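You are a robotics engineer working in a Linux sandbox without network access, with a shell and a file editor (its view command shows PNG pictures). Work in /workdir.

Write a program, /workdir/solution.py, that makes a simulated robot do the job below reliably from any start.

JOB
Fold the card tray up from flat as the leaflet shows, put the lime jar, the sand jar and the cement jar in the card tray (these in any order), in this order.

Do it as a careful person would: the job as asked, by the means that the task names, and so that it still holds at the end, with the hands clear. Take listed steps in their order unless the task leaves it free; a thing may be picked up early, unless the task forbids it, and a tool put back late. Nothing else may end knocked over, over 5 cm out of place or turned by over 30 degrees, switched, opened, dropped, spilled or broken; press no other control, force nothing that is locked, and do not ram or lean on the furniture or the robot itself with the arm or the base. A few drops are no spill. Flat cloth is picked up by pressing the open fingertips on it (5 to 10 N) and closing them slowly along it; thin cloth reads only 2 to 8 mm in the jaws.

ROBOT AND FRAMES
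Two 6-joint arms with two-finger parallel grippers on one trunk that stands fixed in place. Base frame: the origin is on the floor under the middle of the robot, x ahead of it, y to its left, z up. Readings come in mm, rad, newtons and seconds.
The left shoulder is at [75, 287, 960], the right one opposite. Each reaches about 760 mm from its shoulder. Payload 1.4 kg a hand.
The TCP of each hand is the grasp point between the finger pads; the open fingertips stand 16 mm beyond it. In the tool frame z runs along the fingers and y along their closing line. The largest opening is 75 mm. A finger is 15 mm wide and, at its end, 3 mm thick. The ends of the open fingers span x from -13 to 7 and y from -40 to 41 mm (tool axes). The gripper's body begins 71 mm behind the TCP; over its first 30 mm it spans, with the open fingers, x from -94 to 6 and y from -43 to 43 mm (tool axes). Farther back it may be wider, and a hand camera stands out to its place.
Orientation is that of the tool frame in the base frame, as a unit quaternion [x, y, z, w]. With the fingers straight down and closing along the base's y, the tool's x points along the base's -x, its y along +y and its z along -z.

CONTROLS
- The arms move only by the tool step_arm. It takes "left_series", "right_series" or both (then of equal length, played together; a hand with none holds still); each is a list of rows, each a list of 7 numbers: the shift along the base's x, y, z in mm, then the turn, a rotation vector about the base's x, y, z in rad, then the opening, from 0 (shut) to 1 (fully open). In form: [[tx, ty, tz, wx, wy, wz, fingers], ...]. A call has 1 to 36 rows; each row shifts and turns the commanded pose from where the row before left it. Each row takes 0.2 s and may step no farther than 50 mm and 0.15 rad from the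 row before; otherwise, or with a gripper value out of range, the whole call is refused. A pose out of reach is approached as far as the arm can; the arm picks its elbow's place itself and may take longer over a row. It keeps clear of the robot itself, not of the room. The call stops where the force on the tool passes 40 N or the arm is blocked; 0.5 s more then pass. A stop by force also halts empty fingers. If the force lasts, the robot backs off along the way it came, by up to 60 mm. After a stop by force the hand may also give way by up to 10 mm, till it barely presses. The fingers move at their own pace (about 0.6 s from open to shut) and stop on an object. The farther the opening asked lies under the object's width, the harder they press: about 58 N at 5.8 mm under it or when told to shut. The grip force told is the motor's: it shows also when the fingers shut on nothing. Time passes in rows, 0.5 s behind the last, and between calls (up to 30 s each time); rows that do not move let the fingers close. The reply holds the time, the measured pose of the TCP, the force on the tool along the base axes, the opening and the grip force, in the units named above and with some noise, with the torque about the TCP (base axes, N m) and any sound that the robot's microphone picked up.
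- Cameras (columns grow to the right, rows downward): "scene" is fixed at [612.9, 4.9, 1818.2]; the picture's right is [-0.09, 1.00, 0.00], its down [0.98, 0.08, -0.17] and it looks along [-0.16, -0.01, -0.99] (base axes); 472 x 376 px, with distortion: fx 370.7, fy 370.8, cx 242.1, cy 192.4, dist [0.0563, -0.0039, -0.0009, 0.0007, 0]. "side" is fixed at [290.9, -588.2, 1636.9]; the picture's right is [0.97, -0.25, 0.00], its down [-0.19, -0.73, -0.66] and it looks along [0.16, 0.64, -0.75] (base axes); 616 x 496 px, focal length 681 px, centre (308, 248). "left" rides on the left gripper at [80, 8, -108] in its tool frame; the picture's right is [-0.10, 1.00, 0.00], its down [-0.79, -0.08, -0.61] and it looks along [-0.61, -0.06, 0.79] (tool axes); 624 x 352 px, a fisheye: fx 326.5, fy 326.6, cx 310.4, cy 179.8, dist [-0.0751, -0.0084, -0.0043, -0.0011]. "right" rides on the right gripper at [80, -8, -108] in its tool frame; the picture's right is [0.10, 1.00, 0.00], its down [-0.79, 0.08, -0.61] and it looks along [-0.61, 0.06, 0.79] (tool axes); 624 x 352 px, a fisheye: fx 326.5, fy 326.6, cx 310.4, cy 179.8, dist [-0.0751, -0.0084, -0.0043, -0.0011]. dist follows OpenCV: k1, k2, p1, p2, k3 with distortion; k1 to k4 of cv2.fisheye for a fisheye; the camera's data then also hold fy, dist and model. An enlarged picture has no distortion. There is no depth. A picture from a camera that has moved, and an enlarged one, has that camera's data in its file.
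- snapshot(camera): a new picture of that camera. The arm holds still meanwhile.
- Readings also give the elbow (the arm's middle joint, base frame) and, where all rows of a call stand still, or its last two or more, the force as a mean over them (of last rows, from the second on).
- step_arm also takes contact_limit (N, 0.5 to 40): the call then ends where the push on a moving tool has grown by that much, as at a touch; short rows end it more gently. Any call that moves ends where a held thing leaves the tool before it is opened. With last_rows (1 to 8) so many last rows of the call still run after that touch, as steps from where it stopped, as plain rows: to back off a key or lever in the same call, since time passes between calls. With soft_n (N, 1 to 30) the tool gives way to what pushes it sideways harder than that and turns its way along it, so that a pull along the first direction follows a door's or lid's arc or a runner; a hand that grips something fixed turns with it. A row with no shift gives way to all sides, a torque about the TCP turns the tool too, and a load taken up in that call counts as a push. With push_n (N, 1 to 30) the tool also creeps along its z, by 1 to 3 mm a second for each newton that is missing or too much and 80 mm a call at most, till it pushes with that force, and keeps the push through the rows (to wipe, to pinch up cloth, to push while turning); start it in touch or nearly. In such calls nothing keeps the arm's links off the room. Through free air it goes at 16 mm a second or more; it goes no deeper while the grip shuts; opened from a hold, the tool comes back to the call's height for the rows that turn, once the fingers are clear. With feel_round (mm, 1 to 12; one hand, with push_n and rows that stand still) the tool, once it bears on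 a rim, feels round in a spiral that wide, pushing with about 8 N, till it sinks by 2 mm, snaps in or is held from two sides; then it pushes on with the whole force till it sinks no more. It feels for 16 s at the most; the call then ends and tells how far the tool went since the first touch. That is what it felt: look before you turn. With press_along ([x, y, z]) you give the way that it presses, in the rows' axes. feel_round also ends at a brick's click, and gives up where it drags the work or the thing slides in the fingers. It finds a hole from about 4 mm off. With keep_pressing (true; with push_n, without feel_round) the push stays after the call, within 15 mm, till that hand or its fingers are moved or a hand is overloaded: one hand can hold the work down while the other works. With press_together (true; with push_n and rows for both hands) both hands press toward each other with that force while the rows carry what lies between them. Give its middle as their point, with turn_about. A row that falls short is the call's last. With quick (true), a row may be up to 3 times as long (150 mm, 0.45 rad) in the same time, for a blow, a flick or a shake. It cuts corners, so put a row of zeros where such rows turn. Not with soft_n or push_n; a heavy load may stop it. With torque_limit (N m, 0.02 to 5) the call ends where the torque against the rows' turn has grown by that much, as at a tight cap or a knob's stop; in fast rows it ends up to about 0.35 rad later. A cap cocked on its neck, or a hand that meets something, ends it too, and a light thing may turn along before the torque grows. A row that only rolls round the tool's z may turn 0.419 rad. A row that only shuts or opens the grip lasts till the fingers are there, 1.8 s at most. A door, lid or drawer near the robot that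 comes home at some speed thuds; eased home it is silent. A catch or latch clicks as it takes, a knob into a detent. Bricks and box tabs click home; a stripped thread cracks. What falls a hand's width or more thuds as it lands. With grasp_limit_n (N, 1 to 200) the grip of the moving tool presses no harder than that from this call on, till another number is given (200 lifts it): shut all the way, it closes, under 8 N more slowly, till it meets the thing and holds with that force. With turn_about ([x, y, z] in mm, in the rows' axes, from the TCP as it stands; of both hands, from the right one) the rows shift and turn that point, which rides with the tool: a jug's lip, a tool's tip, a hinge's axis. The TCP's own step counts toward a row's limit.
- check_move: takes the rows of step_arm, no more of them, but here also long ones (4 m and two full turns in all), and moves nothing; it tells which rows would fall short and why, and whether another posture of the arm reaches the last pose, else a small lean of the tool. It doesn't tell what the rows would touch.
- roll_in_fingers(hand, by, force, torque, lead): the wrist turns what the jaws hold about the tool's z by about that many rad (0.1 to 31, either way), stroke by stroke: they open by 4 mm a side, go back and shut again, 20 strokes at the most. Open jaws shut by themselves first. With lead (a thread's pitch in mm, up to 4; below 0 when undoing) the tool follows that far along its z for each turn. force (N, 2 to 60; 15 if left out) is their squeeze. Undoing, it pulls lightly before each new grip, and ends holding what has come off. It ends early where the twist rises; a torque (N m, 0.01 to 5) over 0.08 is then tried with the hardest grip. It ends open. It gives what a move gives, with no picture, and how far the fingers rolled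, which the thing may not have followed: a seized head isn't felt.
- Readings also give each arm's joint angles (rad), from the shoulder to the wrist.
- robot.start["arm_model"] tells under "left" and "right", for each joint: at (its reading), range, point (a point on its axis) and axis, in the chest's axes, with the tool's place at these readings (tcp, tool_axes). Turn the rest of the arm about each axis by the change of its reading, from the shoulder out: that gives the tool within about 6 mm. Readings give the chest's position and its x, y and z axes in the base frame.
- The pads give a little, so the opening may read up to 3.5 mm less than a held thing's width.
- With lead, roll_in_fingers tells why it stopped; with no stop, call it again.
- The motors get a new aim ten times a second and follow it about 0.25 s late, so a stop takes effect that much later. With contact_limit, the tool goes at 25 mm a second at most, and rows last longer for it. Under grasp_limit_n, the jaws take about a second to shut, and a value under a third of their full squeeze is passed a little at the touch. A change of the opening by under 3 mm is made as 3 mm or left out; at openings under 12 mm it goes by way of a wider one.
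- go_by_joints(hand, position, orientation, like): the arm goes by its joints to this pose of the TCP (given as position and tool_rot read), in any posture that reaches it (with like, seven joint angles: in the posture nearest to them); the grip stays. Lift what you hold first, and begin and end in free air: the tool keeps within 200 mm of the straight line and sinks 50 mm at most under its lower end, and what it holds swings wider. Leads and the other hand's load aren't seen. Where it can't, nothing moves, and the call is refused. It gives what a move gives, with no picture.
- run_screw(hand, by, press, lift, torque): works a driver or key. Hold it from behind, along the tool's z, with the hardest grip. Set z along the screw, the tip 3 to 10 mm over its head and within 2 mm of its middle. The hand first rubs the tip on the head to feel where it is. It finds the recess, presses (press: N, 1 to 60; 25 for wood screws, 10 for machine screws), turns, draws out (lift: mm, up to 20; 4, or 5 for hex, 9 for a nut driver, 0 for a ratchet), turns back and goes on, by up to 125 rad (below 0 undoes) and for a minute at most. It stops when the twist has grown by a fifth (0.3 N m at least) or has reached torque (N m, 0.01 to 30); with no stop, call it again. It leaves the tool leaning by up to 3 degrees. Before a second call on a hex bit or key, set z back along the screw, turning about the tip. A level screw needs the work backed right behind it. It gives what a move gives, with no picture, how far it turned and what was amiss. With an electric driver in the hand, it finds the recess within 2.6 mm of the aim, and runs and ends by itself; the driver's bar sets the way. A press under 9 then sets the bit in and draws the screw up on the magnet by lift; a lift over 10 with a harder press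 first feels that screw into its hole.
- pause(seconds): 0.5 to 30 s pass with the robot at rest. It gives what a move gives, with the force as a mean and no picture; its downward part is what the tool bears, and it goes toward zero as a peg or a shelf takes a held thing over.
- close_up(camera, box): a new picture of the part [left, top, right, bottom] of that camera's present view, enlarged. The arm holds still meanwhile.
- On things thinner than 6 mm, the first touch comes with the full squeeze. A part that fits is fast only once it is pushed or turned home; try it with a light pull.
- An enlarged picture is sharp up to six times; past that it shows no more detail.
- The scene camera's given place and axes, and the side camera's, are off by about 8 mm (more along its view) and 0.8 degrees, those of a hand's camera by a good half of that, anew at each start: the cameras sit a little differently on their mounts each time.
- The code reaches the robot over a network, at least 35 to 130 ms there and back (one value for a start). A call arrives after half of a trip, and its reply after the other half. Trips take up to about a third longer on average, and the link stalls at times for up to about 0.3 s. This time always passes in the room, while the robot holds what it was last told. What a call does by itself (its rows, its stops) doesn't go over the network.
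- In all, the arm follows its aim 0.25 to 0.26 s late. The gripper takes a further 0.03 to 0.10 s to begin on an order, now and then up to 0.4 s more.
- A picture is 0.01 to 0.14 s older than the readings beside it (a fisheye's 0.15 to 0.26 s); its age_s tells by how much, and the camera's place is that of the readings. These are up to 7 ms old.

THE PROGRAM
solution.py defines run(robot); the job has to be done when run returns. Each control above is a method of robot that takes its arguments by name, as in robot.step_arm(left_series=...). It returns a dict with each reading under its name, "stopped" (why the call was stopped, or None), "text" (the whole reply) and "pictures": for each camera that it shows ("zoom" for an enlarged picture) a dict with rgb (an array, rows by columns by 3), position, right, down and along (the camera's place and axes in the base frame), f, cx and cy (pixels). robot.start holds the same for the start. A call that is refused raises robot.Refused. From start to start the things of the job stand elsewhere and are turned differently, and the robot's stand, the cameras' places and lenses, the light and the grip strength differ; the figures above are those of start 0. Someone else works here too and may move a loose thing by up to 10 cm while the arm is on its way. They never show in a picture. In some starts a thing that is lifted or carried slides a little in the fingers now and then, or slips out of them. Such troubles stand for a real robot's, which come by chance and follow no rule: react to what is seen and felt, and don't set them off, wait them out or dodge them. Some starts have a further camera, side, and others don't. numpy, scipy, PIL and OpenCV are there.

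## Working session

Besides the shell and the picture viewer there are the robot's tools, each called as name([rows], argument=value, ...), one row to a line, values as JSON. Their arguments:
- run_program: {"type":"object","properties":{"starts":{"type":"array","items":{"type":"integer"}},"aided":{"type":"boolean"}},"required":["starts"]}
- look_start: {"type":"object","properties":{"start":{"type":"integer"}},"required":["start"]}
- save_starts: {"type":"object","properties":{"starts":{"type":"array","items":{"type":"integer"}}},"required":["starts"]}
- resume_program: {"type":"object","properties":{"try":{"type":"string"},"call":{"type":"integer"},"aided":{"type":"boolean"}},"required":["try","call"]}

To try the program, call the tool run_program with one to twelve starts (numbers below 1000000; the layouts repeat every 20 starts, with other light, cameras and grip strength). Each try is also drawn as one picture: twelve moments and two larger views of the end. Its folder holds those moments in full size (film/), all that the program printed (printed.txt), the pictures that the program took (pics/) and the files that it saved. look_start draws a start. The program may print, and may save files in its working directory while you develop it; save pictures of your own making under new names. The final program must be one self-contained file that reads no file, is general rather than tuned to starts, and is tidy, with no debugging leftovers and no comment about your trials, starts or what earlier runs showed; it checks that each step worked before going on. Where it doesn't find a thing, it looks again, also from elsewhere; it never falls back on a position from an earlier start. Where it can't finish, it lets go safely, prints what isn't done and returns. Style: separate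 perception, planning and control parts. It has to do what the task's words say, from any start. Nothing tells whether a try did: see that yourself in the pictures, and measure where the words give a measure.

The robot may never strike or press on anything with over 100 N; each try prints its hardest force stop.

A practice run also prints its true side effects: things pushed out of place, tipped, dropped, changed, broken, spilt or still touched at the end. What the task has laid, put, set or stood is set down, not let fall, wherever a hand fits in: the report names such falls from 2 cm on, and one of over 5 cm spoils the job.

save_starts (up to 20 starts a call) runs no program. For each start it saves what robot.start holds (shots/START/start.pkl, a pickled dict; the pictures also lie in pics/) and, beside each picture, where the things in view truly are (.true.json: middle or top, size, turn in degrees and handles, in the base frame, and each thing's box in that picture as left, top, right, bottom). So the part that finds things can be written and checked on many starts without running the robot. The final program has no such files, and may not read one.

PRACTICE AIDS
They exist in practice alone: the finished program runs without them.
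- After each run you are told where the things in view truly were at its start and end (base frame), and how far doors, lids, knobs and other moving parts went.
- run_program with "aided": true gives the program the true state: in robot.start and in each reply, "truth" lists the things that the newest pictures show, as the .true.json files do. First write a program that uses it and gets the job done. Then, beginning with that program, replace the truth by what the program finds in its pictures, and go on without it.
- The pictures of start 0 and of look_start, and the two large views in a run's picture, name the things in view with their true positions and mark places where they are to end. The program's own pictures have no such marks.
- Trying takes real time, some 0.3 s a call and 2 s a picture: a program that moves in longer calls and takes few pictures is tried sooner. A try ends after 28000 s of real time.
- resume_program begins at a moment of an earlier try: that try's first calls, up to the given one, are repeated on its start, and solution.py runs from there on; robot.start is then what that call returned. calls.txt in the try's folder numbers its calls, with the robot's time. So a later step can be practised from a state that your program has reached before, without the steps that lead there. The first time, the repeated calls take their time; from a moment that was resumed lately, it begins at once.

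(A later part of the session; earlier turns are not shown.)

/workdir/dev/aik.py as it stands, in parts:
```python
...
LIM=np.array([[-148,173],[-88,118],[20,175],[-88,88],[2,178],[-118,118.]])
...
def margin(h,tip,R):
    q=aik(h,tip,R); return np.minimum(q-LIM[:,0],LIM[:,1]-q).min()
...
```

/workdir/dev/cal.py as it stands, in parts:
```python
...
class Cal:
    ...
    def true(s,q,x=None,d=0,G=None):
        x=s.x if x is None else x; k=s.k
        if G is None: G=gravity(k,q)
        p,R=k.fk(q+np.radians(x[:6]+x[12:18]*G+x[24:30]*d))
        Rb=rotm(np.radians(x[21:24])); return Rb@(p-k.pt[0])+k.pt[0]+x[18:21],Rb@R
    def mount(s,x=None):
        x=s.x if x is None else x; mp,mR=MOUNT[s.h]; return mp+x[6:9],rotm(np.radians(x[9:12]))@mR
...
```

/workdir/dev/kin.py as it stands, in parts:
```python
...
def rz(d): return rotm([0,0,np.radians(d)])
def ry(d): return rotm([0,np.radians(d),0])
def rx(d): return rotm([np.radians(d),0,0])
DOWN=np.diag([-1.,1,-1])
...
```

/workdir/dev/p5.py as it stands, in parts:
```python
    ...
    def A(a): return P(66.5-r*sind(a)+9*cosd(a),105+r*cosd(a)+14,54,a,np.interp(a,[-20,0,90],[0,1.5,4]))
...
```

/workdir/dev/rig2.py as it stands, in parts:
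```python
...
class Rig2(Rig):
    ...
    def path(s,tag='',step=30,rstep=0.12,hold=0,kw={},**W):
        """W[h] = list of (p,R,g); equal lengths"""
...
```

View /workdir/pics/m.png

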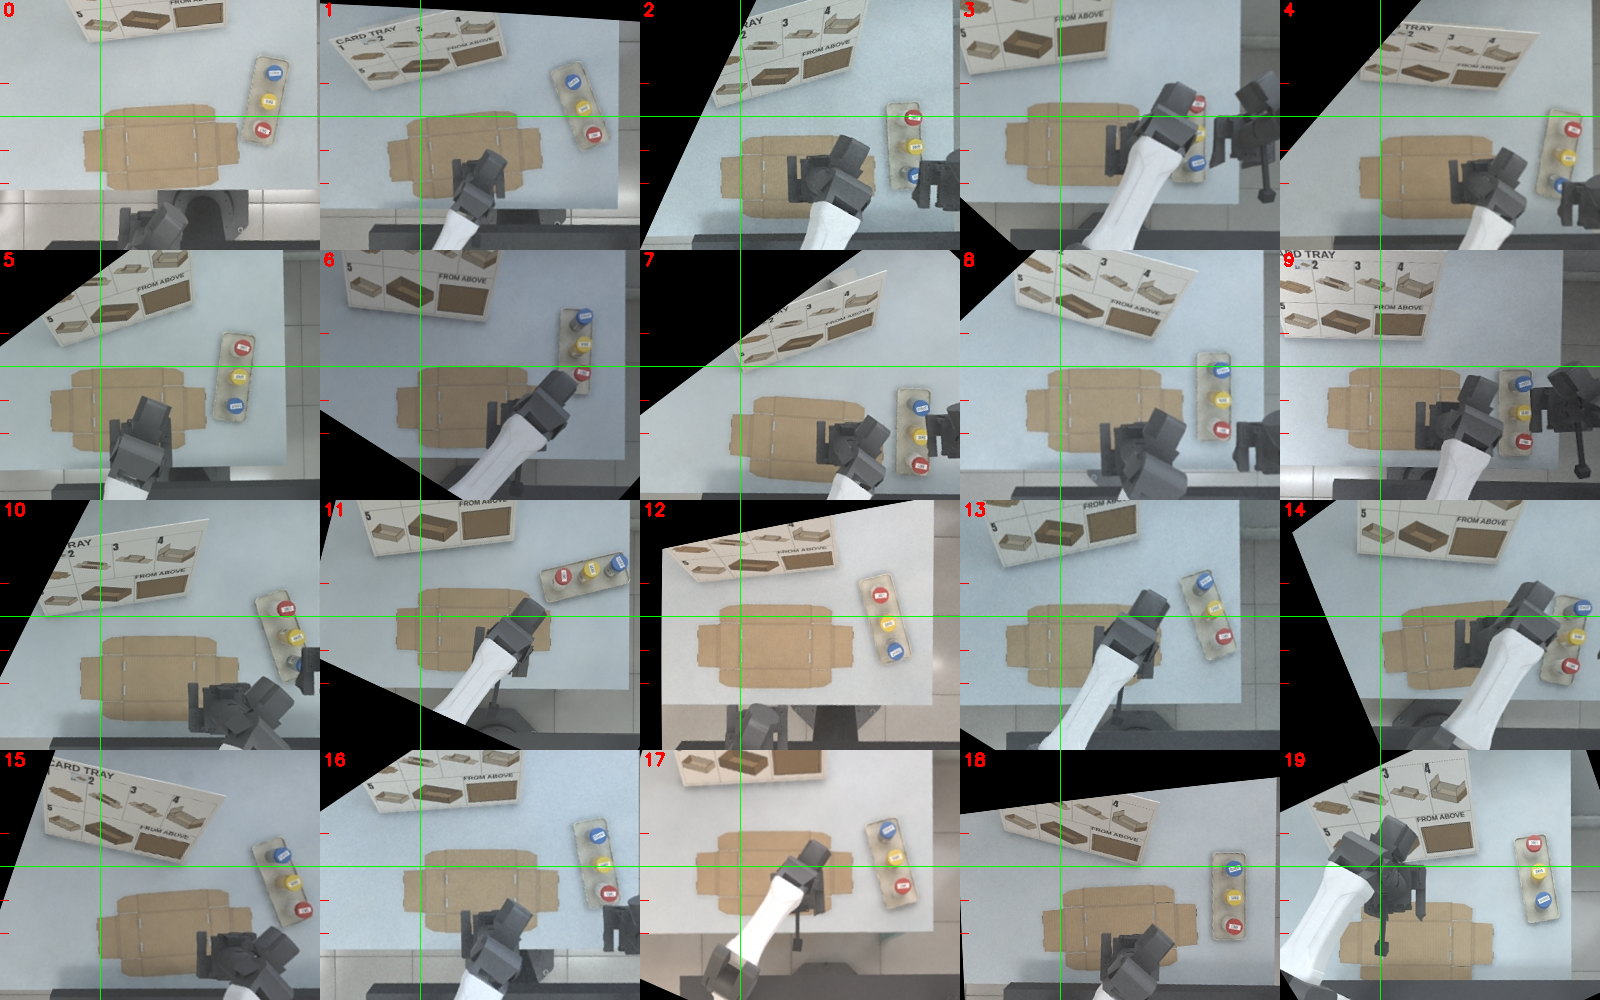

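```bash
cd /workdir/dev; cat > t14.py <<'EOF'
from aik import *
import aik as A
A.LIM[2,0]=30
def ok(C,pts,R): return min(margin('right',np.r_[C,740]+p,R) for p in pts)>0
for C in([358,198],[407,180],[407,200],[357,235],[357,260],[307,235],[307,270],[380,240]):
    o=[]
    for name,pts in dict(ear=[[106,-161,100],[106,-161,32],[45,-85,32]],upr=[[100,-92,42],[100,-92,80]],press=[[0,-104,62],[0,-104,90]]).items():
        o.append((name,[ (t,next((l for l in range(0,41,5) if ok(C,pts,ry(-l)@rx(t)@rz(90)@DOWN)),None)) for t in(15,25,35)]))
    o.append(('pinch',next((l for l in range(0,46,3) if ok(C,[[-4,-104,14],[-4,-100,80]],ry(-l)@DOWN)),None)))
    print(C,*o)
EOF
python3 t14.py
```

```text
[358, 198] ('ear', [(15, 0), (25, 0), (35, 0)]) ('upr', [(15, 15), (25, 5), (35, 0)]) ('press', [(15, 0), (25, 0), (35, 0)]) ('pinch', 3)
[407, 180] ('ear', [(15, 10), (25, 5), (35, 0)]) ('upr', [(15, 20), (25, 10), (35, 5)]) ('press', [(15, 0), (25, 0), (35, 0)]) ('pinch', 9)
[407, 200] ('ear', [(15, 15), (25, 5), (35, 0)]) ('upr', [(15, 25), (25, 15), (35, 5)]) ('press', [(15, 0), (25, 0), (35, 0)]) ('pinch', 15)
[357, 235] ('ear', [(15, 10), (25, 0), (35, 0)]) ('upr', [(15, 20), (25, 10), (35, 0)]) ('press', [(15, 0), (25, 0), (35, 0)]) ('pinch', 15)
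[357, 260] ('ear', [(15, 20), (25, 5), (35, 0)]) ('upr', [(15, 30), (25, 15), (35, 5)]) ('press', [(15, 5), (25, 0), (35, 0)]) ('pinch', 24)
[307, 235] ('ear', [(15, 0), (25, 0), (35, 0)]) ('upr', [(15, 10), (25, 0), (35, 0)]) ('press', [(15, 0), (25, 0), (35, 0)]) ('pinch', 3)
[307, 270] ('ear', [(15, 10), (25, 0), (35, 0)]) ('upr', [(15, 25), (25, 10), (35, 0)]) ('press', [(15, 0), (25, 0), (35, 0)]) ('pinch', 18)
[380, 240] ('ear', [(15, 15), (25, 5), (35, 0)]) ('upr', [(15, 30), (25, 15), (35, 5)]) ('press', [(15, 5), (25, 0), (35, 0)]) ('pinch', 21)
```

```bash
mkdir -p /workdir/src; cd /workdir/src; cat > a_base.py <<'EOF'
"""Fold a roll-end card tray up from its flat blank and stand three jars in it.

Lengths are in mm, forces in N, moments in N m and angles in degrees (joint angles in rad).
The tray's frame lies on the table under the middle of its floor: u runs across the tray, away
from the robot, and v along it, to the robot's left. su = +1 names the back wall and -1 the front
wall; sv = +1 names the left end and -1 the right end.
"""
from dataclasses import dataclass, field, replace
from itertools import product

import cv2
import numpy as np
from scipy.optimize import least_squares
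from scipy.spatial.transform import Rotation


class Trouble(Exception):
    """A step did not go as planned."""


# ======================================================================================
# Geometry
# ======================================================================================

TABLE = 740.0
U, V, Z = np.eye(3)
DOWN = np.diag([-1.0, 1.0, -1.0])
norm = np.linalg.norm


def sind(angle):
    return np.sin(np.radians(angle))


def cosd(angle):
    return np.cos(np.radians(angle))


def rotation(vector):
    return cv2.Rodrigues(np.array(vector, float))[0]


def rotation_vector(matrix):
    return Rotation.from_matrix(matrix).as_rotvec()


def turn(axis, angle):
    return rotation(axis * np.radians(angle))


def squared_up(matrix):
    left, _, right = np.linalg.svd(np.array(matrix, float))
    return left @ right


class Frame:
    """A rigid placement; calling it takes points from its own axes to the outer ones."""

    def __init__(self, pos=(0, 0, 0), rot=np.eye(3)):
        self.pos, self.rot = np.array(pos, float), rot

    def __call__(self, points):
        return np.asarray(points, float) @ self.rot.T + self.pos

    def __matmul__(self, other):
        return Frame(self(other.pos), self.rot @ other.rot)

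    def inverse(self):
        return Frame(-self.pos @ self.rot, self.rot.T)

    def nudged(self, change):
        """Shifted by change[:3] and turned about its origin by change[3:] degrees."""
        return Frame(self.pos + change[:3], rotation(np.radians(change[3:])) @ self.rot)

    @staticmethod
    def hinged(point, rot):
        return Frame(point - rot @ point, rot)

    @staticmethod
    def on_table(x, y, yaw=0.0):
        return Frame((x, y, TABLE), turn(Z, yaw))


# ======================================================================================
# Models of the tray and of the arms
# ======================================================================================

CARD = 3.0
WALL_HINGE, WALL_HEIGHT = 66.5, 58.0
EAR_HINGE = 105.0
FLAP_END = 231.6
JAR_RADIUS, JAR_HEIGHT, LID_HEIGHT, DISH_FLOOR = 22.5, 66.0, 12.0, 4.0


def cut_panels():
    """Name -> (parent, hinge point, hinge axis, corners on the flat blank), parents first."""
    def strip(near, near_half, far, far_half):
        return np.array([(near_half, near), (far_half, far), (-far_half, far), (-near_half, near)])

    panels = {'floor': (None, None, None, strip(-108.5, WALL_HINGE, 108.5, WALL_HINGE))}
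    for su in (1, -1):
        panels['wall', su] = ('floor', (su * WALL_HINGE, 0), -su * V,
                              strip(WALL_HINGE, 105.9, 124.4, 105.9)[:, ::-1] * (su, 1))
    ear = np.array([(70, EAR_HINGE), (122.4, EAR_HINGE), (120, 143), (107, 167.4), (70, 167.4)])
    for sv in (1, -1):
        for su in (1, -1):
            panels['ear', su, sv] = (('wall', su), (0, sv * EAR_HINGE), sv * U, ear * (su, sv))
        parent = 'floor'
        for part, shape in (('outer', (108.5, 68, 166.5, 68)), ('top', (166.5, 64, 173, 64)),
                            ('inner', (173, 63.8, 229, 60.8))):
            panels[part, sv] = (parent, (0, sv * shape[0]), sv * U, strip(*shape) * (1, sv))
            parent = (part, sv)
    return panels


def rim_points(panels, spacing=5.0):
    """Points round every panel, with their directions along the rim and their panels' numbers."""
    points, tangents, owners = [], [], []
    for number, (_, _, _, corners) in enumerate(panels.values()):
        for a, b in zip(corners, np.roll(corners, -1, 0)):
            count = max(1, round(norm(b - a) / spacing))
            points += [(*(a + (b - a) * (k + 0.5) / count), CARD / 2) for k in range(count)]
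            tangents += [(*(b - a) / norm(b - a), 0)] * count
            owners += [number] * count
    return np.array(points), np.array(tangents), np.array(owners)


PANELS = cut_panels()
RIM, RIM_TANGENT, RIM_OWNER = rim_points(PANELS)


@dataclass(frozen=True)
class Tray:
    """Where the tray lies, and how far each of its creases is folded."""
    x: float
    y: float
    yaw: float = 0.0
    folds: dict = field(default_factory=dict)

    @property
    def frame(self):
        return Frame.on_table(self.x, self.y, self.yaw)

    def fold(self, *name):
        return self.folds.get(name, 0.0)

    def folded(self, changes):
        return replace(self, folds={**self.folds, **changes})

    def panel_frames(self):
        frames = {'floor': self.frame}
        for name, (parent, point, axis, _) in PANELS.items():
            if parent:
                crease = Frame.hinged(np.array([*point, CARD / 2]), turn(axis, self.fold(*name)))
                frames[name] = frames[parent] @ crease
        return list(frames.values())

    def place(self, points, owners):
        """Points of the flat blank, carried to where their panels now are."""
        frames = self.panel_frames()
        rot, pos = np.array([f.rot for f in frames]), np.array([f.pos for f in frames])
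        return np.einsum('nij,...nj->...ni', rot[owners], points) + pos[owners]


class ArmModel:
    """An arm's kinematics, with its joints' give and the errors that calibration finds."""
    JOINTS = [0, 1, 3, 4, 5, 6]
    LINK_MASS = np.array([0, 1.4, 0.98, 0.47, 0.4, 0.75])
    STIFFNESS = np.array([80, 80, 80, 10, 10, 10.0])
    FLEX = np.radians([0.13, 0.06, 0.14, 0.35, 0.42, 0.3])
    STICKING = np.radians([0.15, 0.38, 0.33, 0.22, 0.26, 0.23])
    # Errors, six each: joint zeros, camera mount, sag per N m, shoulder mount, backlash.
    USUAL_ERRORS = np.array([[0] * 6, [0] * 6, [0, 0, 0.3, 0.5, 0.3, 0.1], [0] * 6, [0] * 6])
    ERROR_SPREAD = np.array([[2] * 6, [5, 5, 5, 0.4, 0.4, 0.4], [0.01, 0.05, 0.1, 0.2, 0.3, 0.1],
                             [15, 15, 10, 1, 1, 1], [0.15] * 6])

    def __init__(self, start, hand):
        model = start['arm_model'][hand]
        chest = Frame(start['chest position'], np.array(start['chest axes'], float).T)
        self.zero = np.array(model['at'])[self.JOINTS]
        self.low, self.high = np.array(model['range'], float)[self.JOINTS].T
        self.low[2] = max(self.low[2], np.radians(22))  # short of the stretched elbow
        self.points = chest(np.array(model['point'])[self.JOINTS])
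        axes = np.array(model['axis'])[self.JOINTS] @ chest.rot.T
        self.axes = axes / norm(axes, axis=1, keepdims=True)
        self.tool = chest @ Frame(model['tcp'], squared_up(np.transpose(model['tool_axes'])))
        tool = Frame(start[hand + '_position'],
                     Rotation.from_quat(start[hand + '_tool_rot']).as_matrix())
        self.mount = tool.inverse() @ camera_frame(start['pictures'][hand])
        self.errors = self.USUAL_ERRORS.copy()

    def chain(self, q):
        """The tool's frame as the robot reads it, and each joint's place and axis."""
        link, points, axes = Frame(), [], []
        for point, axis, angle in zip(self.points, self.axes, q - self.zero):
            points.append(link(point))
            axes.append(link.rot @ axis)
            link = link @ Frame.hinged(point, rotation(axis * angle))
        return link @ self.tool, np.array(points), np.array(axes)

    def weight_torques(self, q):
        tool, points, axes = self.chain(q)
        centres = np.r_[points[1:2], (points[1:5] + points[2:6]) / 2, [tool((-40, 0, -100))]]
        levers = [self.LINK_MASS[i:] @ (centres[i:] - points[i]) for i in range(6)]
        return -9.81e-3 * np.cross(axes, levers)[:, 2]

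    def true_tool(self, q, errors=None, torques=None, heading=0):
        zeros, _, sag, shoulder, backlash = self.errors if errors is None else errors
        torques = self.weight_torques(q) if torques is None else torques
        tool = self.chain(q + np.radians(zeros + sag * torques + backlash * heading))[0]
        origin = Frame(self.points[0])
        return origin.nudged(shoulder) @ origin.inverse() @ tool

    def true_mount(self, errors=None):
        return self.mount.nudged((self.errors if errors is None else errors)[1])

    def solve(self, target, q):
        """Joint angles near q that truly bring the tool to target, and by how much they miss."""
        for _ in range(40):
            now = self.true_tool(q)
            miss = np.r_[target.pos - now.pos, 200 * rotation_vector(target.rot @ now.rot.T)]
            if norm(miss) < 0.03:
                break
            tool, points, axes = self.chain(q)
            jacobian = np.r_[np.cross(axes, tool.pos - points).T, 200 * axes.T]
            step = np.linalg.solve(jacobian.T @ jacobian + 25 * np.eye(6), jacobian.T @ miss)
            q = np.clip(q + step * min(1, 0.4 / np.abs(step).max()), self.low, self.high)
        return q, norm(miss)


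EOF
cat > b_see.py <<'EOF'
# ======================================================================================
# Perception
# ======================================================================================

def camera_frame(picture):
    axes = np.transpose([picture['right'], picture['down'], picture['along']])
    return Frame(picture['position'], squared_up(axes))


class View:
    """A picture, its lens, and the frame from which it was truly taken."""
    DARK = 0.55

    def __init__(self, picture, frame=None):
        self.frame = frame or camera_frame(picture)
        self.model, self.dist = picture.get('model'), picture.get('dist')
        self.focal = np.array([picture['f'], picture.get('fy', picture['f'])])
        self.centre = np.array([picture['cx'], picture['cy']])
        self.rgb = np.asarray(picture['rgb'], np.float32)
        smooth = cv2.GaussianBlur(self.rgb, (0, 0), 0.8)
        self.grey = smooth.mean(-1)
        self.warmth = (smooth[..., 0] - smooth[..., 2]) / (smooth.sum(-1) + 30)
        # Card is +1, the table -1, and the robot's dark parts, which may hide either, are 0.
        lit = self.grey > self.DARK * np.percentile(self.grey, 85)
        levels = np.clip(self.warmth[lit] * 500 + 50, 0, 200).astype(np.uint8)
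        divide = (cv2.threshold(levels, 0, 255, cv2.THRESH_OTSU)[0] - 50) / 500
        cardness = np.clip((self.warmth - divide) / 0.04, -1, 1)
        self.cardness = np.where(lit | (cardness > 0), cardness, 0).astype(np.float32)

    def through_lens(self, local):
        x, y, depth = np.moveaxis(local, -1, 0)
        if self.model == 'fisheye':
            radius = np.hypot(x, y) + 1e-9
            angle = np.arctan2(radius, depth)
            bend = np.polyval([*self.dist[::-1], 1], np.minimum(angle, 1.25) ** 2)
            x, y = x * angle * bend / radius, y * angle * bend / radius
        else:
            x, y = x / depth, y / depth
            if self.model == 'radial':
                k1, k2, p1, p2, k3 = self.dist
                r2 = x * x + y * y
                bend = np.polyval([k3, k2, k1, 1], r2)
                x, y = (x * bend + 2 * p1 * x * y + p2 * (r2 + 2 * x * x),
                        y * bend + p1 * (r2 + 2 * y * y) + 2 * p2 * x * y)
        return np.stack([x, y], -1) * self.focal + self.centre

    def pixels(self, points, frame=None):
        return self.through_lens((frame or self.frame).inverse()(points))

    @staticmethod
    def read(image, pixels, outside=np.nan):
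        flat = pixels.reshape(-1, pixels.shape[-2], 2).astype(np.float32)
        values = cv2.remap(image, flat, None, cv2.INTER_LINEAR, borderValue=(outside,) * 3)
        return values.reshape(pixels.shape[:-1] + image.shape[2:])


def rim_faces():
    return RIM + np.array([-CARD / 2 * Z, CARD / 2 * Z])[:, None]


def silhouette(view, tray):
    """The mask of what the tray covers in this view."""
    mask = np.zeros(view.grey.shape, np.uint8)
    for face in view.pixels(tray.place(rim_faces(), RIM_OWNER)):
        for number in range(len(PANELS)):
            corners = np.round(face[RIM_OWNER == number] * 16).astype(np.int32)
            cv2.fillPoly(mask, [corners], 1, shift=4)
    return cv2.morphologyEx(mask, cv2.MORPH_CLOSE, np.ones((7, 7), np.uint8))


def contour(view, tray):
    """The rim points that stand out against the background: points on the blank, their panels,
    their pixels and the outward normals in the picture."""
    faces = rim_faces()
    pixels = view.pixels(tray.place(faces, RIM_OWNER))
    along = view.pixels(tray.place(faces[0] + RIM_TANGENT, RIM_OWNER)) - pixels[0]
    normals = along[:, ::-1] * (1, -1) / (norm(along, axis=1, keepdims=True) + 1e-9)
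    mask = silhouette(view, tray).astype(np.float32)
    found = []
    for outward in (normals, -normals):
        face = (((pixels[1] - pixels[0]) * outward).sum(1) > 0).astype(int)
        index = np.arange(len(RIM))
        spots = pixels[face, index]
        beyond = view.read(mask, spots + np.array([2.0, 6.0])[:, None, None] * outward, 0)
        free = np.flatnonzero(beyond.max(0) < 0.5)
        found.append((faces[face, index][free], RIM_OWNER[free], spots[free], outward[free]))
    return [np.concatenate(part) for part in zip(*found)]


def search_place(view, tray, span, swing):
    """The tray's best place within span mm and swing degrees, on a coarse and then a fine grid."""
    for step, yaw_step in ((16.0, 6.0), (4.0, 1.5)):
        points, owners, _, normals = contour(view, tray)
        points, normals = tray.place(points, owners)[::2], normals[::2]
        slopes = [((view.pixels(points + axis) - view.pixels(points)) * normals).sum(1)
                  for axis in (U, V)]
        outward = np.transpose([*slopes, np.zeros(len(points))])
        outward *= step / (norm(outward, axis=1, keepdims=True) + 1e-9)
        inside, outside = tray.frame.inverse()([points - outward, points + outward])
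        shifts = np.arange(-round(span / step), round(span / step) + 1) * step
        grid = np.array(list(product(shifts, shifts, [0])))
        choices = []
        for change in np.arange(-round(swing / yaw_step), round(swing / yaw_step) + 1) * yaw_step:
            frame = replace(tray, yaw=tray.yaw + change).frame
            card, ground = (view.read(view.cardness, view.pixels(frame(side) + grid[:, None]), 0)
                            for side in (inside, outside))
            scores = (card - ground).sum(1) - 0.01 * (norm(grid, axis=1) + abs(change))
            choices.append((scores.max(), *grid[scores.argmax(), :2], change))
        _, dx, dy, change = max(choices)
        tray = replace(tray, x=tray.x + dx, y=tray.y + dy, yaw=tray.yaw + change)
        span, swing = step, yaw_step
    return tray


def search_fold(view, tray, name, angles):
    """The tray with this crease at whichever of the angles covers the card in the picture best."""
    expected = tray.fold(*name)

    def score(angle):
        covered = view.cardness[silhouette(view, tray.folded({name: angle})) > 0].sum()
        return covered - 1.5 * abs(angle - expected)

    return tray.folded({name: float(max(angles, key=score))})


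@dataclass
class Edges:
    """Rim points of the blank, each with the edge in the picture that it belongs to."""
    points: np.ndarray
    owners: np.ndarray
    pixels: np.ndarray
    normals: np.ndarray
    looked_for: int

    def misfit(self, view, tray, frame=None):
        placed = view.pixels(tray.place(self.points, self.owners), frame)
        return ((placed - self.pixels) * self.normals).sum(1)

    def only(self, keep):
        return Edges(self.points[keep], self.owners[keep], self.pixels[keep], self.normals[keep],
                     self.looked_for)


def match_edges(view, tray, reach):
    """Looks across the tray's contour, up to reach pixels, for the step from card to table."""
    points, owners, spots, normals = contour(view, tray)
    offsets = np.arange(-reach - 2, reach + 2.1, 0.5)
    lines = spots[:, None] + offsets[None, :, None] * normals[:, None]
    warmth, grey = view.read(view.warmth, lines), view.read(view.grey, lines)
    drops = np.nan_to_num(warmth[:, :-8] - warmth[:, 8:])
    drops[~(grey[:, 8:] > 0.75 * grey[:, :-8])] = 0
    rows = np.arange(len(points))[:, None]
    window = np.clip(drops.argmax(1)[:, None] + np.arange(-1, 10), 0, len(offsets) - 1)
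    weights = np.maximum(0, -np.diff(np.nan_to_num(warmth[rows, window]))) ** 2 + 1e-12
    offset = (weights * (offsets[window[:, :-1]] + 0.25)).sum(1) / weights.sum(1)
    in_sight = np.abs(view.read(view.cardness, lines[:, [0, -1]], 0)).min(1) > 0.3
    edges = Edges(points, owners, spots + offset[:, None] * normals, normals, int(in_sight.sum()))
    return edges.only(drops.max(1) > 0.045)


def fit_edges(view, tray, place_spread, camera_spread, fold_spread=None, reaches=(10, 5, 3, 3)):
    """Adjusts the tray's place, the camera's frame and the named creases to the edges in the
    picture, each within about its spread. Gives the tray and the edges that agree with it."""
    names = list(fold_spread or {})
    spread = np.r_[place_spread, camera_spread, [fold_spread[name] for name in names]]
    first_tray, first_frame = tray, view.frame

    def adjusted(scaled):
        change = scaled * spread
        folds = {name: first_tray.fold(*name) + step for name, step in zip(names, change[9:])}
        x, y, yaw = change[:3] + (first_tray.x, first_tray.y, first_tray.yaw)
        return Tray(x, y, yaw, {**first_tray.folds, **folds}), first_frame.nudged(change[3:9])

    scaled = np.zeros(len(spread))
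    for reach in reaches:
        edges = match_edges(view, tray, reach)
        scale = max(0.6, reach / 5)

        def residuals(values):
            misfit = edges.misfit(view, *adjusted(values))
            softened = np.sign(misfit) * scale * np.sqrt(np.log1p((misfit / scale) ** 2))
            return np.r_[softened, values]

        scaled = least_squares(residuals, scaled, method='lm', xtol=1e-3, ftol=1e-3).x
        tray, view.frame = adjusted(scaled)
    return tray, edges.only(np.abs(edges.misfit(view, tray)) < 1.5)


EOF
cat > ../dev/t15.py <<'EOF'
import sys,pickle,json,glob,time; sys.path.insert(0,'/workdir')
exec(open('/workdir/src/a_base.py').read()+open('/workdir/src/b_see.py').read())
ims=[]
for i in range(20):
    st=pickle.load(open(f'/workdir/shots/{i}/start.pkl','rb')); t0=time.time()
    T={t['name']:t for f in glob.glob(f'/workdir/shots/{i}/pics/*.true.json') for t in json.load(open(f))['things']}['card tray']
    v=View(st['pictures']['scene']); t=search_place(v,Tray(380,150),220,24); t1=time.time()
    t,e=fit_edges(v,t,[20,20,5],[8,8,12,.8,.8,.8],reaches=(5,3,2))
    print(i,np.round([t.x-T['centre'][0],t.y-T['centre'][1],t.yaw-T['yaw']-90],1),len(e.points),e.looked_for,'%.2f'%np.std(e.misfit(v,t)),'%.1f %.1f'%(t1-t0,time.time()-t1))
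EOF
cd ../dev; python3 t15.py
```

```text
0 [-14.6 -14.    0.1] 264 239 0.29 0.1 0.0
1 [ 7.8 -9.4  0.2] 232 232 0.32 0.1 0.0
2 [-2.5  3.7  0.7] 191 221 0.34 0.1 0.0
3 [ 8.3  2.9 -0.6] 193 240 0.27 0.1 0.0
4 [-3.8  0.6  0.5] 188 221 0.26 0.1 0.0
5 [  2.8 -14.5   1.1] 218 232 0.33 0.1 0.0
6 [-5.7  9.9 -1.3] 182 216 0.28 0.1 0.0
7 [-29.  -16.4   0.4] 196 218 0.33 0.1 0.0
8 [ 0.  -5.5  0.1] 193 197 0.30 0.1 0.0
9 [ 7.8 -2.1 -1. ] 190 193 0.29 0.1 0.0
10 [-0.5  6.4  0.2] 212 212 0.29 0.1 0.0
11 [ 8.2  7.3 -0.6] 201 225 0.38 0.1 0.0
12 [-11.6   4.   -0.6] 262 262 0.31 0.1 0.0
13 [ 8.9 -0.2  0.3] 198 206 0.36 0.1 0.0
14 [15.3 -9.8 -0.4] 166 243 0.33 0.1 0.0
15 [-12.6   7.1   0.2] 206 204 0.25 0.1 0.0
16 [  4.2 -11.8   0.1] 217 202 0.31 0.1 0.0
17 [18.4 11.5  0.3] 228 242 0.33 0.1 0.0
18 [-3.1 -2.4 -0.4] 229 237 0.37 0.1 0.0
19 [-0.2  8.5 -0.3] 151 151 0.44 0.1 0.0
```

```bash
cd /workdir/dev; cat > t16.py <<'EOF'
import pickle,json,glob,cv2,numpy as np
rows=[]
for i in range(20):
    for cam in('scene','right'):
        f=f'/workdir/shots/{i}/pics/000_{cam}'
        try: T=json.load(open(f+'.true.json'))['things']
        except Exception: continue
        im=cv2.imread(f+'.png'); hsv=cv2.cvtColor(im,cv2.COLOR_BGR2HSV); o=''
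        for t in T:
            if t['name'].endswith(' jar') or t['name']=='card tray':
                l,tp,r,b=t['box']; h=hsv[tp:b,l:r].reshape(-1,3)
                if len(h)<100: continue
                k=h[h[:,1]>=np.percentile(h[:,1],80)]; o+=f" {t['name'][:4]} {np.median((k[:,0].astype(int)*2+30)%360-30):.0f},{np.median(k[:,1]):.0f},{np.median(k[:,2]):.0f}"
        if cam=='scene' and i%2==0 or cam=='right' and 'lime' in o: print(i,cam,o,'| table',np.median(hsv.reshape(-1,3),0))
print([t for t in T if 'jar' in t['name']][:2])
EOF
python3 t16.py; python3 - <<'EOF'
import cv2,glob
a=cv2.imread(glob.glob('/workdir/runs/052_start8/film/*')[-1]); print(sorted(glob.glob('/workdir/runs/052_start8/film/*'))[-4:])
a=cv2.imread('/workdir/shots/0/pics/000_side.png')[370:460,320:520]
cv2.imwrite('/workdir/pics/m.png',cv2.resize(a,None,fx=4,fy=4,interpolation=cv2.INTER_CUBIC))
EOF
```

```text
0 scene  card 36,73,175 lime 4,129,171 sand 48,141,212 ceme 216,121,173 | table [ 40.  12. 171.]
['/workdir/runs/052_start8/film/08_185s.png', '/workdir/runs/052_start8/film/09_213s.png', '/workdir/runs/052_start8/film/10_268s.png', '/workdir/runs/052_start8/film/11_306s.png']Traceback (most recent call last):
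  File "/workdir/dev/t16.py", line 11, in <module>
    l,tp,r,b=t['box']; h=hsv[tp:b,l:r].reshape(-1,3)
             ~^^^^^^^
KeyError: 'box'
```

View /workdir/pics/m.png

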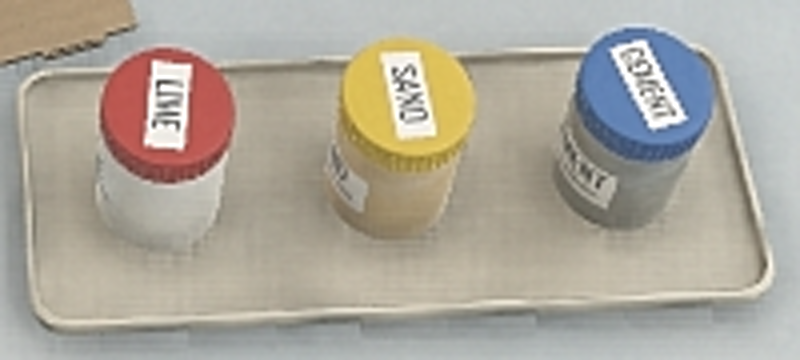

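```bash
cd /workdir/dev; sed -i "s/if t\['name'\].endswith(' jar') or t\['name'\]=='card tray':/if 'box' in t and (t['name'].endswith(' jar') or t['name']=='card tray'):/" t16.py; python3 t16.py | cut -c1-330
```

```text
0 scene  card 36,73,175 lime 4,129,171 sand 48,141,212 ceme 216,121,173 | table [ 40.  12. 171.]
0 right  card 36,70,168 lime 2,111,166 | table [ 60.  11. 120.]
1 right  card 38,66,134 lime 2,120,126 sand 48,131,137 ceme 214,122,130 | table [ 84.  15. 107.]
2 scene  card 42,58,156 lime 2,116,160 sand 52,134,194 ceme 214,128,158 | table [ 94.  24. 155.]
2 right  lime 2,109,154 sand 46,126,185 ceme 218,117,158 | table [ 68.  16. 135.]
3 right  card 38,61,139 lime 2,109,151 sand 50,122,174 ceme 216,133,149 | table [ 90.  21. 121.]
4 scene  card 36,74,148 lime 4,123,157 sand 48,136,191 ceme 216,104,140 | table [ 90.  13. 144.]
4 right  card 36,78,151 lime 2,97,161 sand 46,124,194 ceme 216,113,157 | table [ 30.  11. 127.]
5 right  card 34,79,155 lime 4,83,140 sand 46,145,181 ceme 216,118,141 | table [ 25.  12. 107.]
6 scene  card 36,61,119 lime -4,110,122 sand 48,118,152 ceme 218,116,135 | table [103.  24. 120.]
6 right  card 34,70,154 lime 0,100,144 | table [ 60.  11. 117.]
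7 right  lime 199,26,174 sand 50,146,207 ceme 218,106,186 | table [ 90.  19. 165.]
8 scene  card 38,57,164 lime 2,109,158 sand 52,120,198 ceme 216,122,172 | table [100.  27. 165.]
8 right  card 38,65,121 lime 0,122,142 sand 48,122,167 ceme 218,108,151 | table [ 93.  22. 122.]
10 scene  card 40,65,147 lime 2,121,149 sand 52,136,182 ceme 216,97,105 | table [ 95.  22. 146.]
10 right  lime 6,119,156 sand 44,132,193 ceme 216,106,150 | table [ 23.  18. 132.]
11 right  card 38,63,149 lime 2,79,142 | table [ 80.  12. 110.]
12 scene  card 32,83,184 lime 4,138,200 sand 46,148,235 ceme 216,114,177 | table [ 17.  18. 169.]
12 right  card 34,72,150 lime 4,120,146 sand 46,130,147 ceme 218,121,134 | table [ 60.  10. 109.]
13 right  card 36,65,180 lime 2,122,167 sand 48,128,182 ceme 216,111,177 | table [ 75.  10. 125.]
14 scene  card 40,62,143 lime 2,115,140 sand 50,128,179 ceme 216,119,154 | table [ 96.  22. 143.]
14 right  card 38,74,143 lime 4,136,145 sand 48,134,183 ceme 216,98,158 | table [ 40.  15. 137.]
15 right  card 34,72,133 lime 0,110,147 sand 46,127,183 ceme 218,110,157 | table [ 40.  16. 118.]
16 scene  card 38,55,164 lime 0,111,161 sand 52,118,202 ceme 216,130,182 | table [ 99.  28. 166.]
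16 right  card 32,77,145 lime 0,109,157 sand 42,123,145 ceme 218,102,148 | table [ 18.  14. 134.]
17 right  card 32,75,179 lime 2,131,174 sand 40,123,172 | table [ 19.  16. 131.]
18 scene  card 34,73,154 lime 2,135,164 sand 48,147,195 ceme 218,125,162 | table [100.  13. 156.]
18 right  card 36,65,152 lime 2,112,153 sand 48,130,153 ceme 218,105,148 | table [ 90.  10. 106.]
19 right  card 36,69,172 lime 4,115,159 sand 48,131,163 ceme 216,121,156 | table [ 83.   8. 120.]
[{'name': 'lime jar', 'centre': [556.0, -170.0, 777.0], 'size': [45.0, 45.0, 66.0], 'yaw': 99.0, 'tilt': 0, 'foot_top_z': [744.0, 810.0], 'box': [474, 236, 517, 289]}, {'name': 'sand jar', 'centre': [475.0, -184.0, 777.0], 'size': [45.0, 45.0, 66.0], 'yaw': 99.0, 'tilt': 0, 'foot_top_z': [744.0, 810.0], 'box': [492, 199, 537, 25
```

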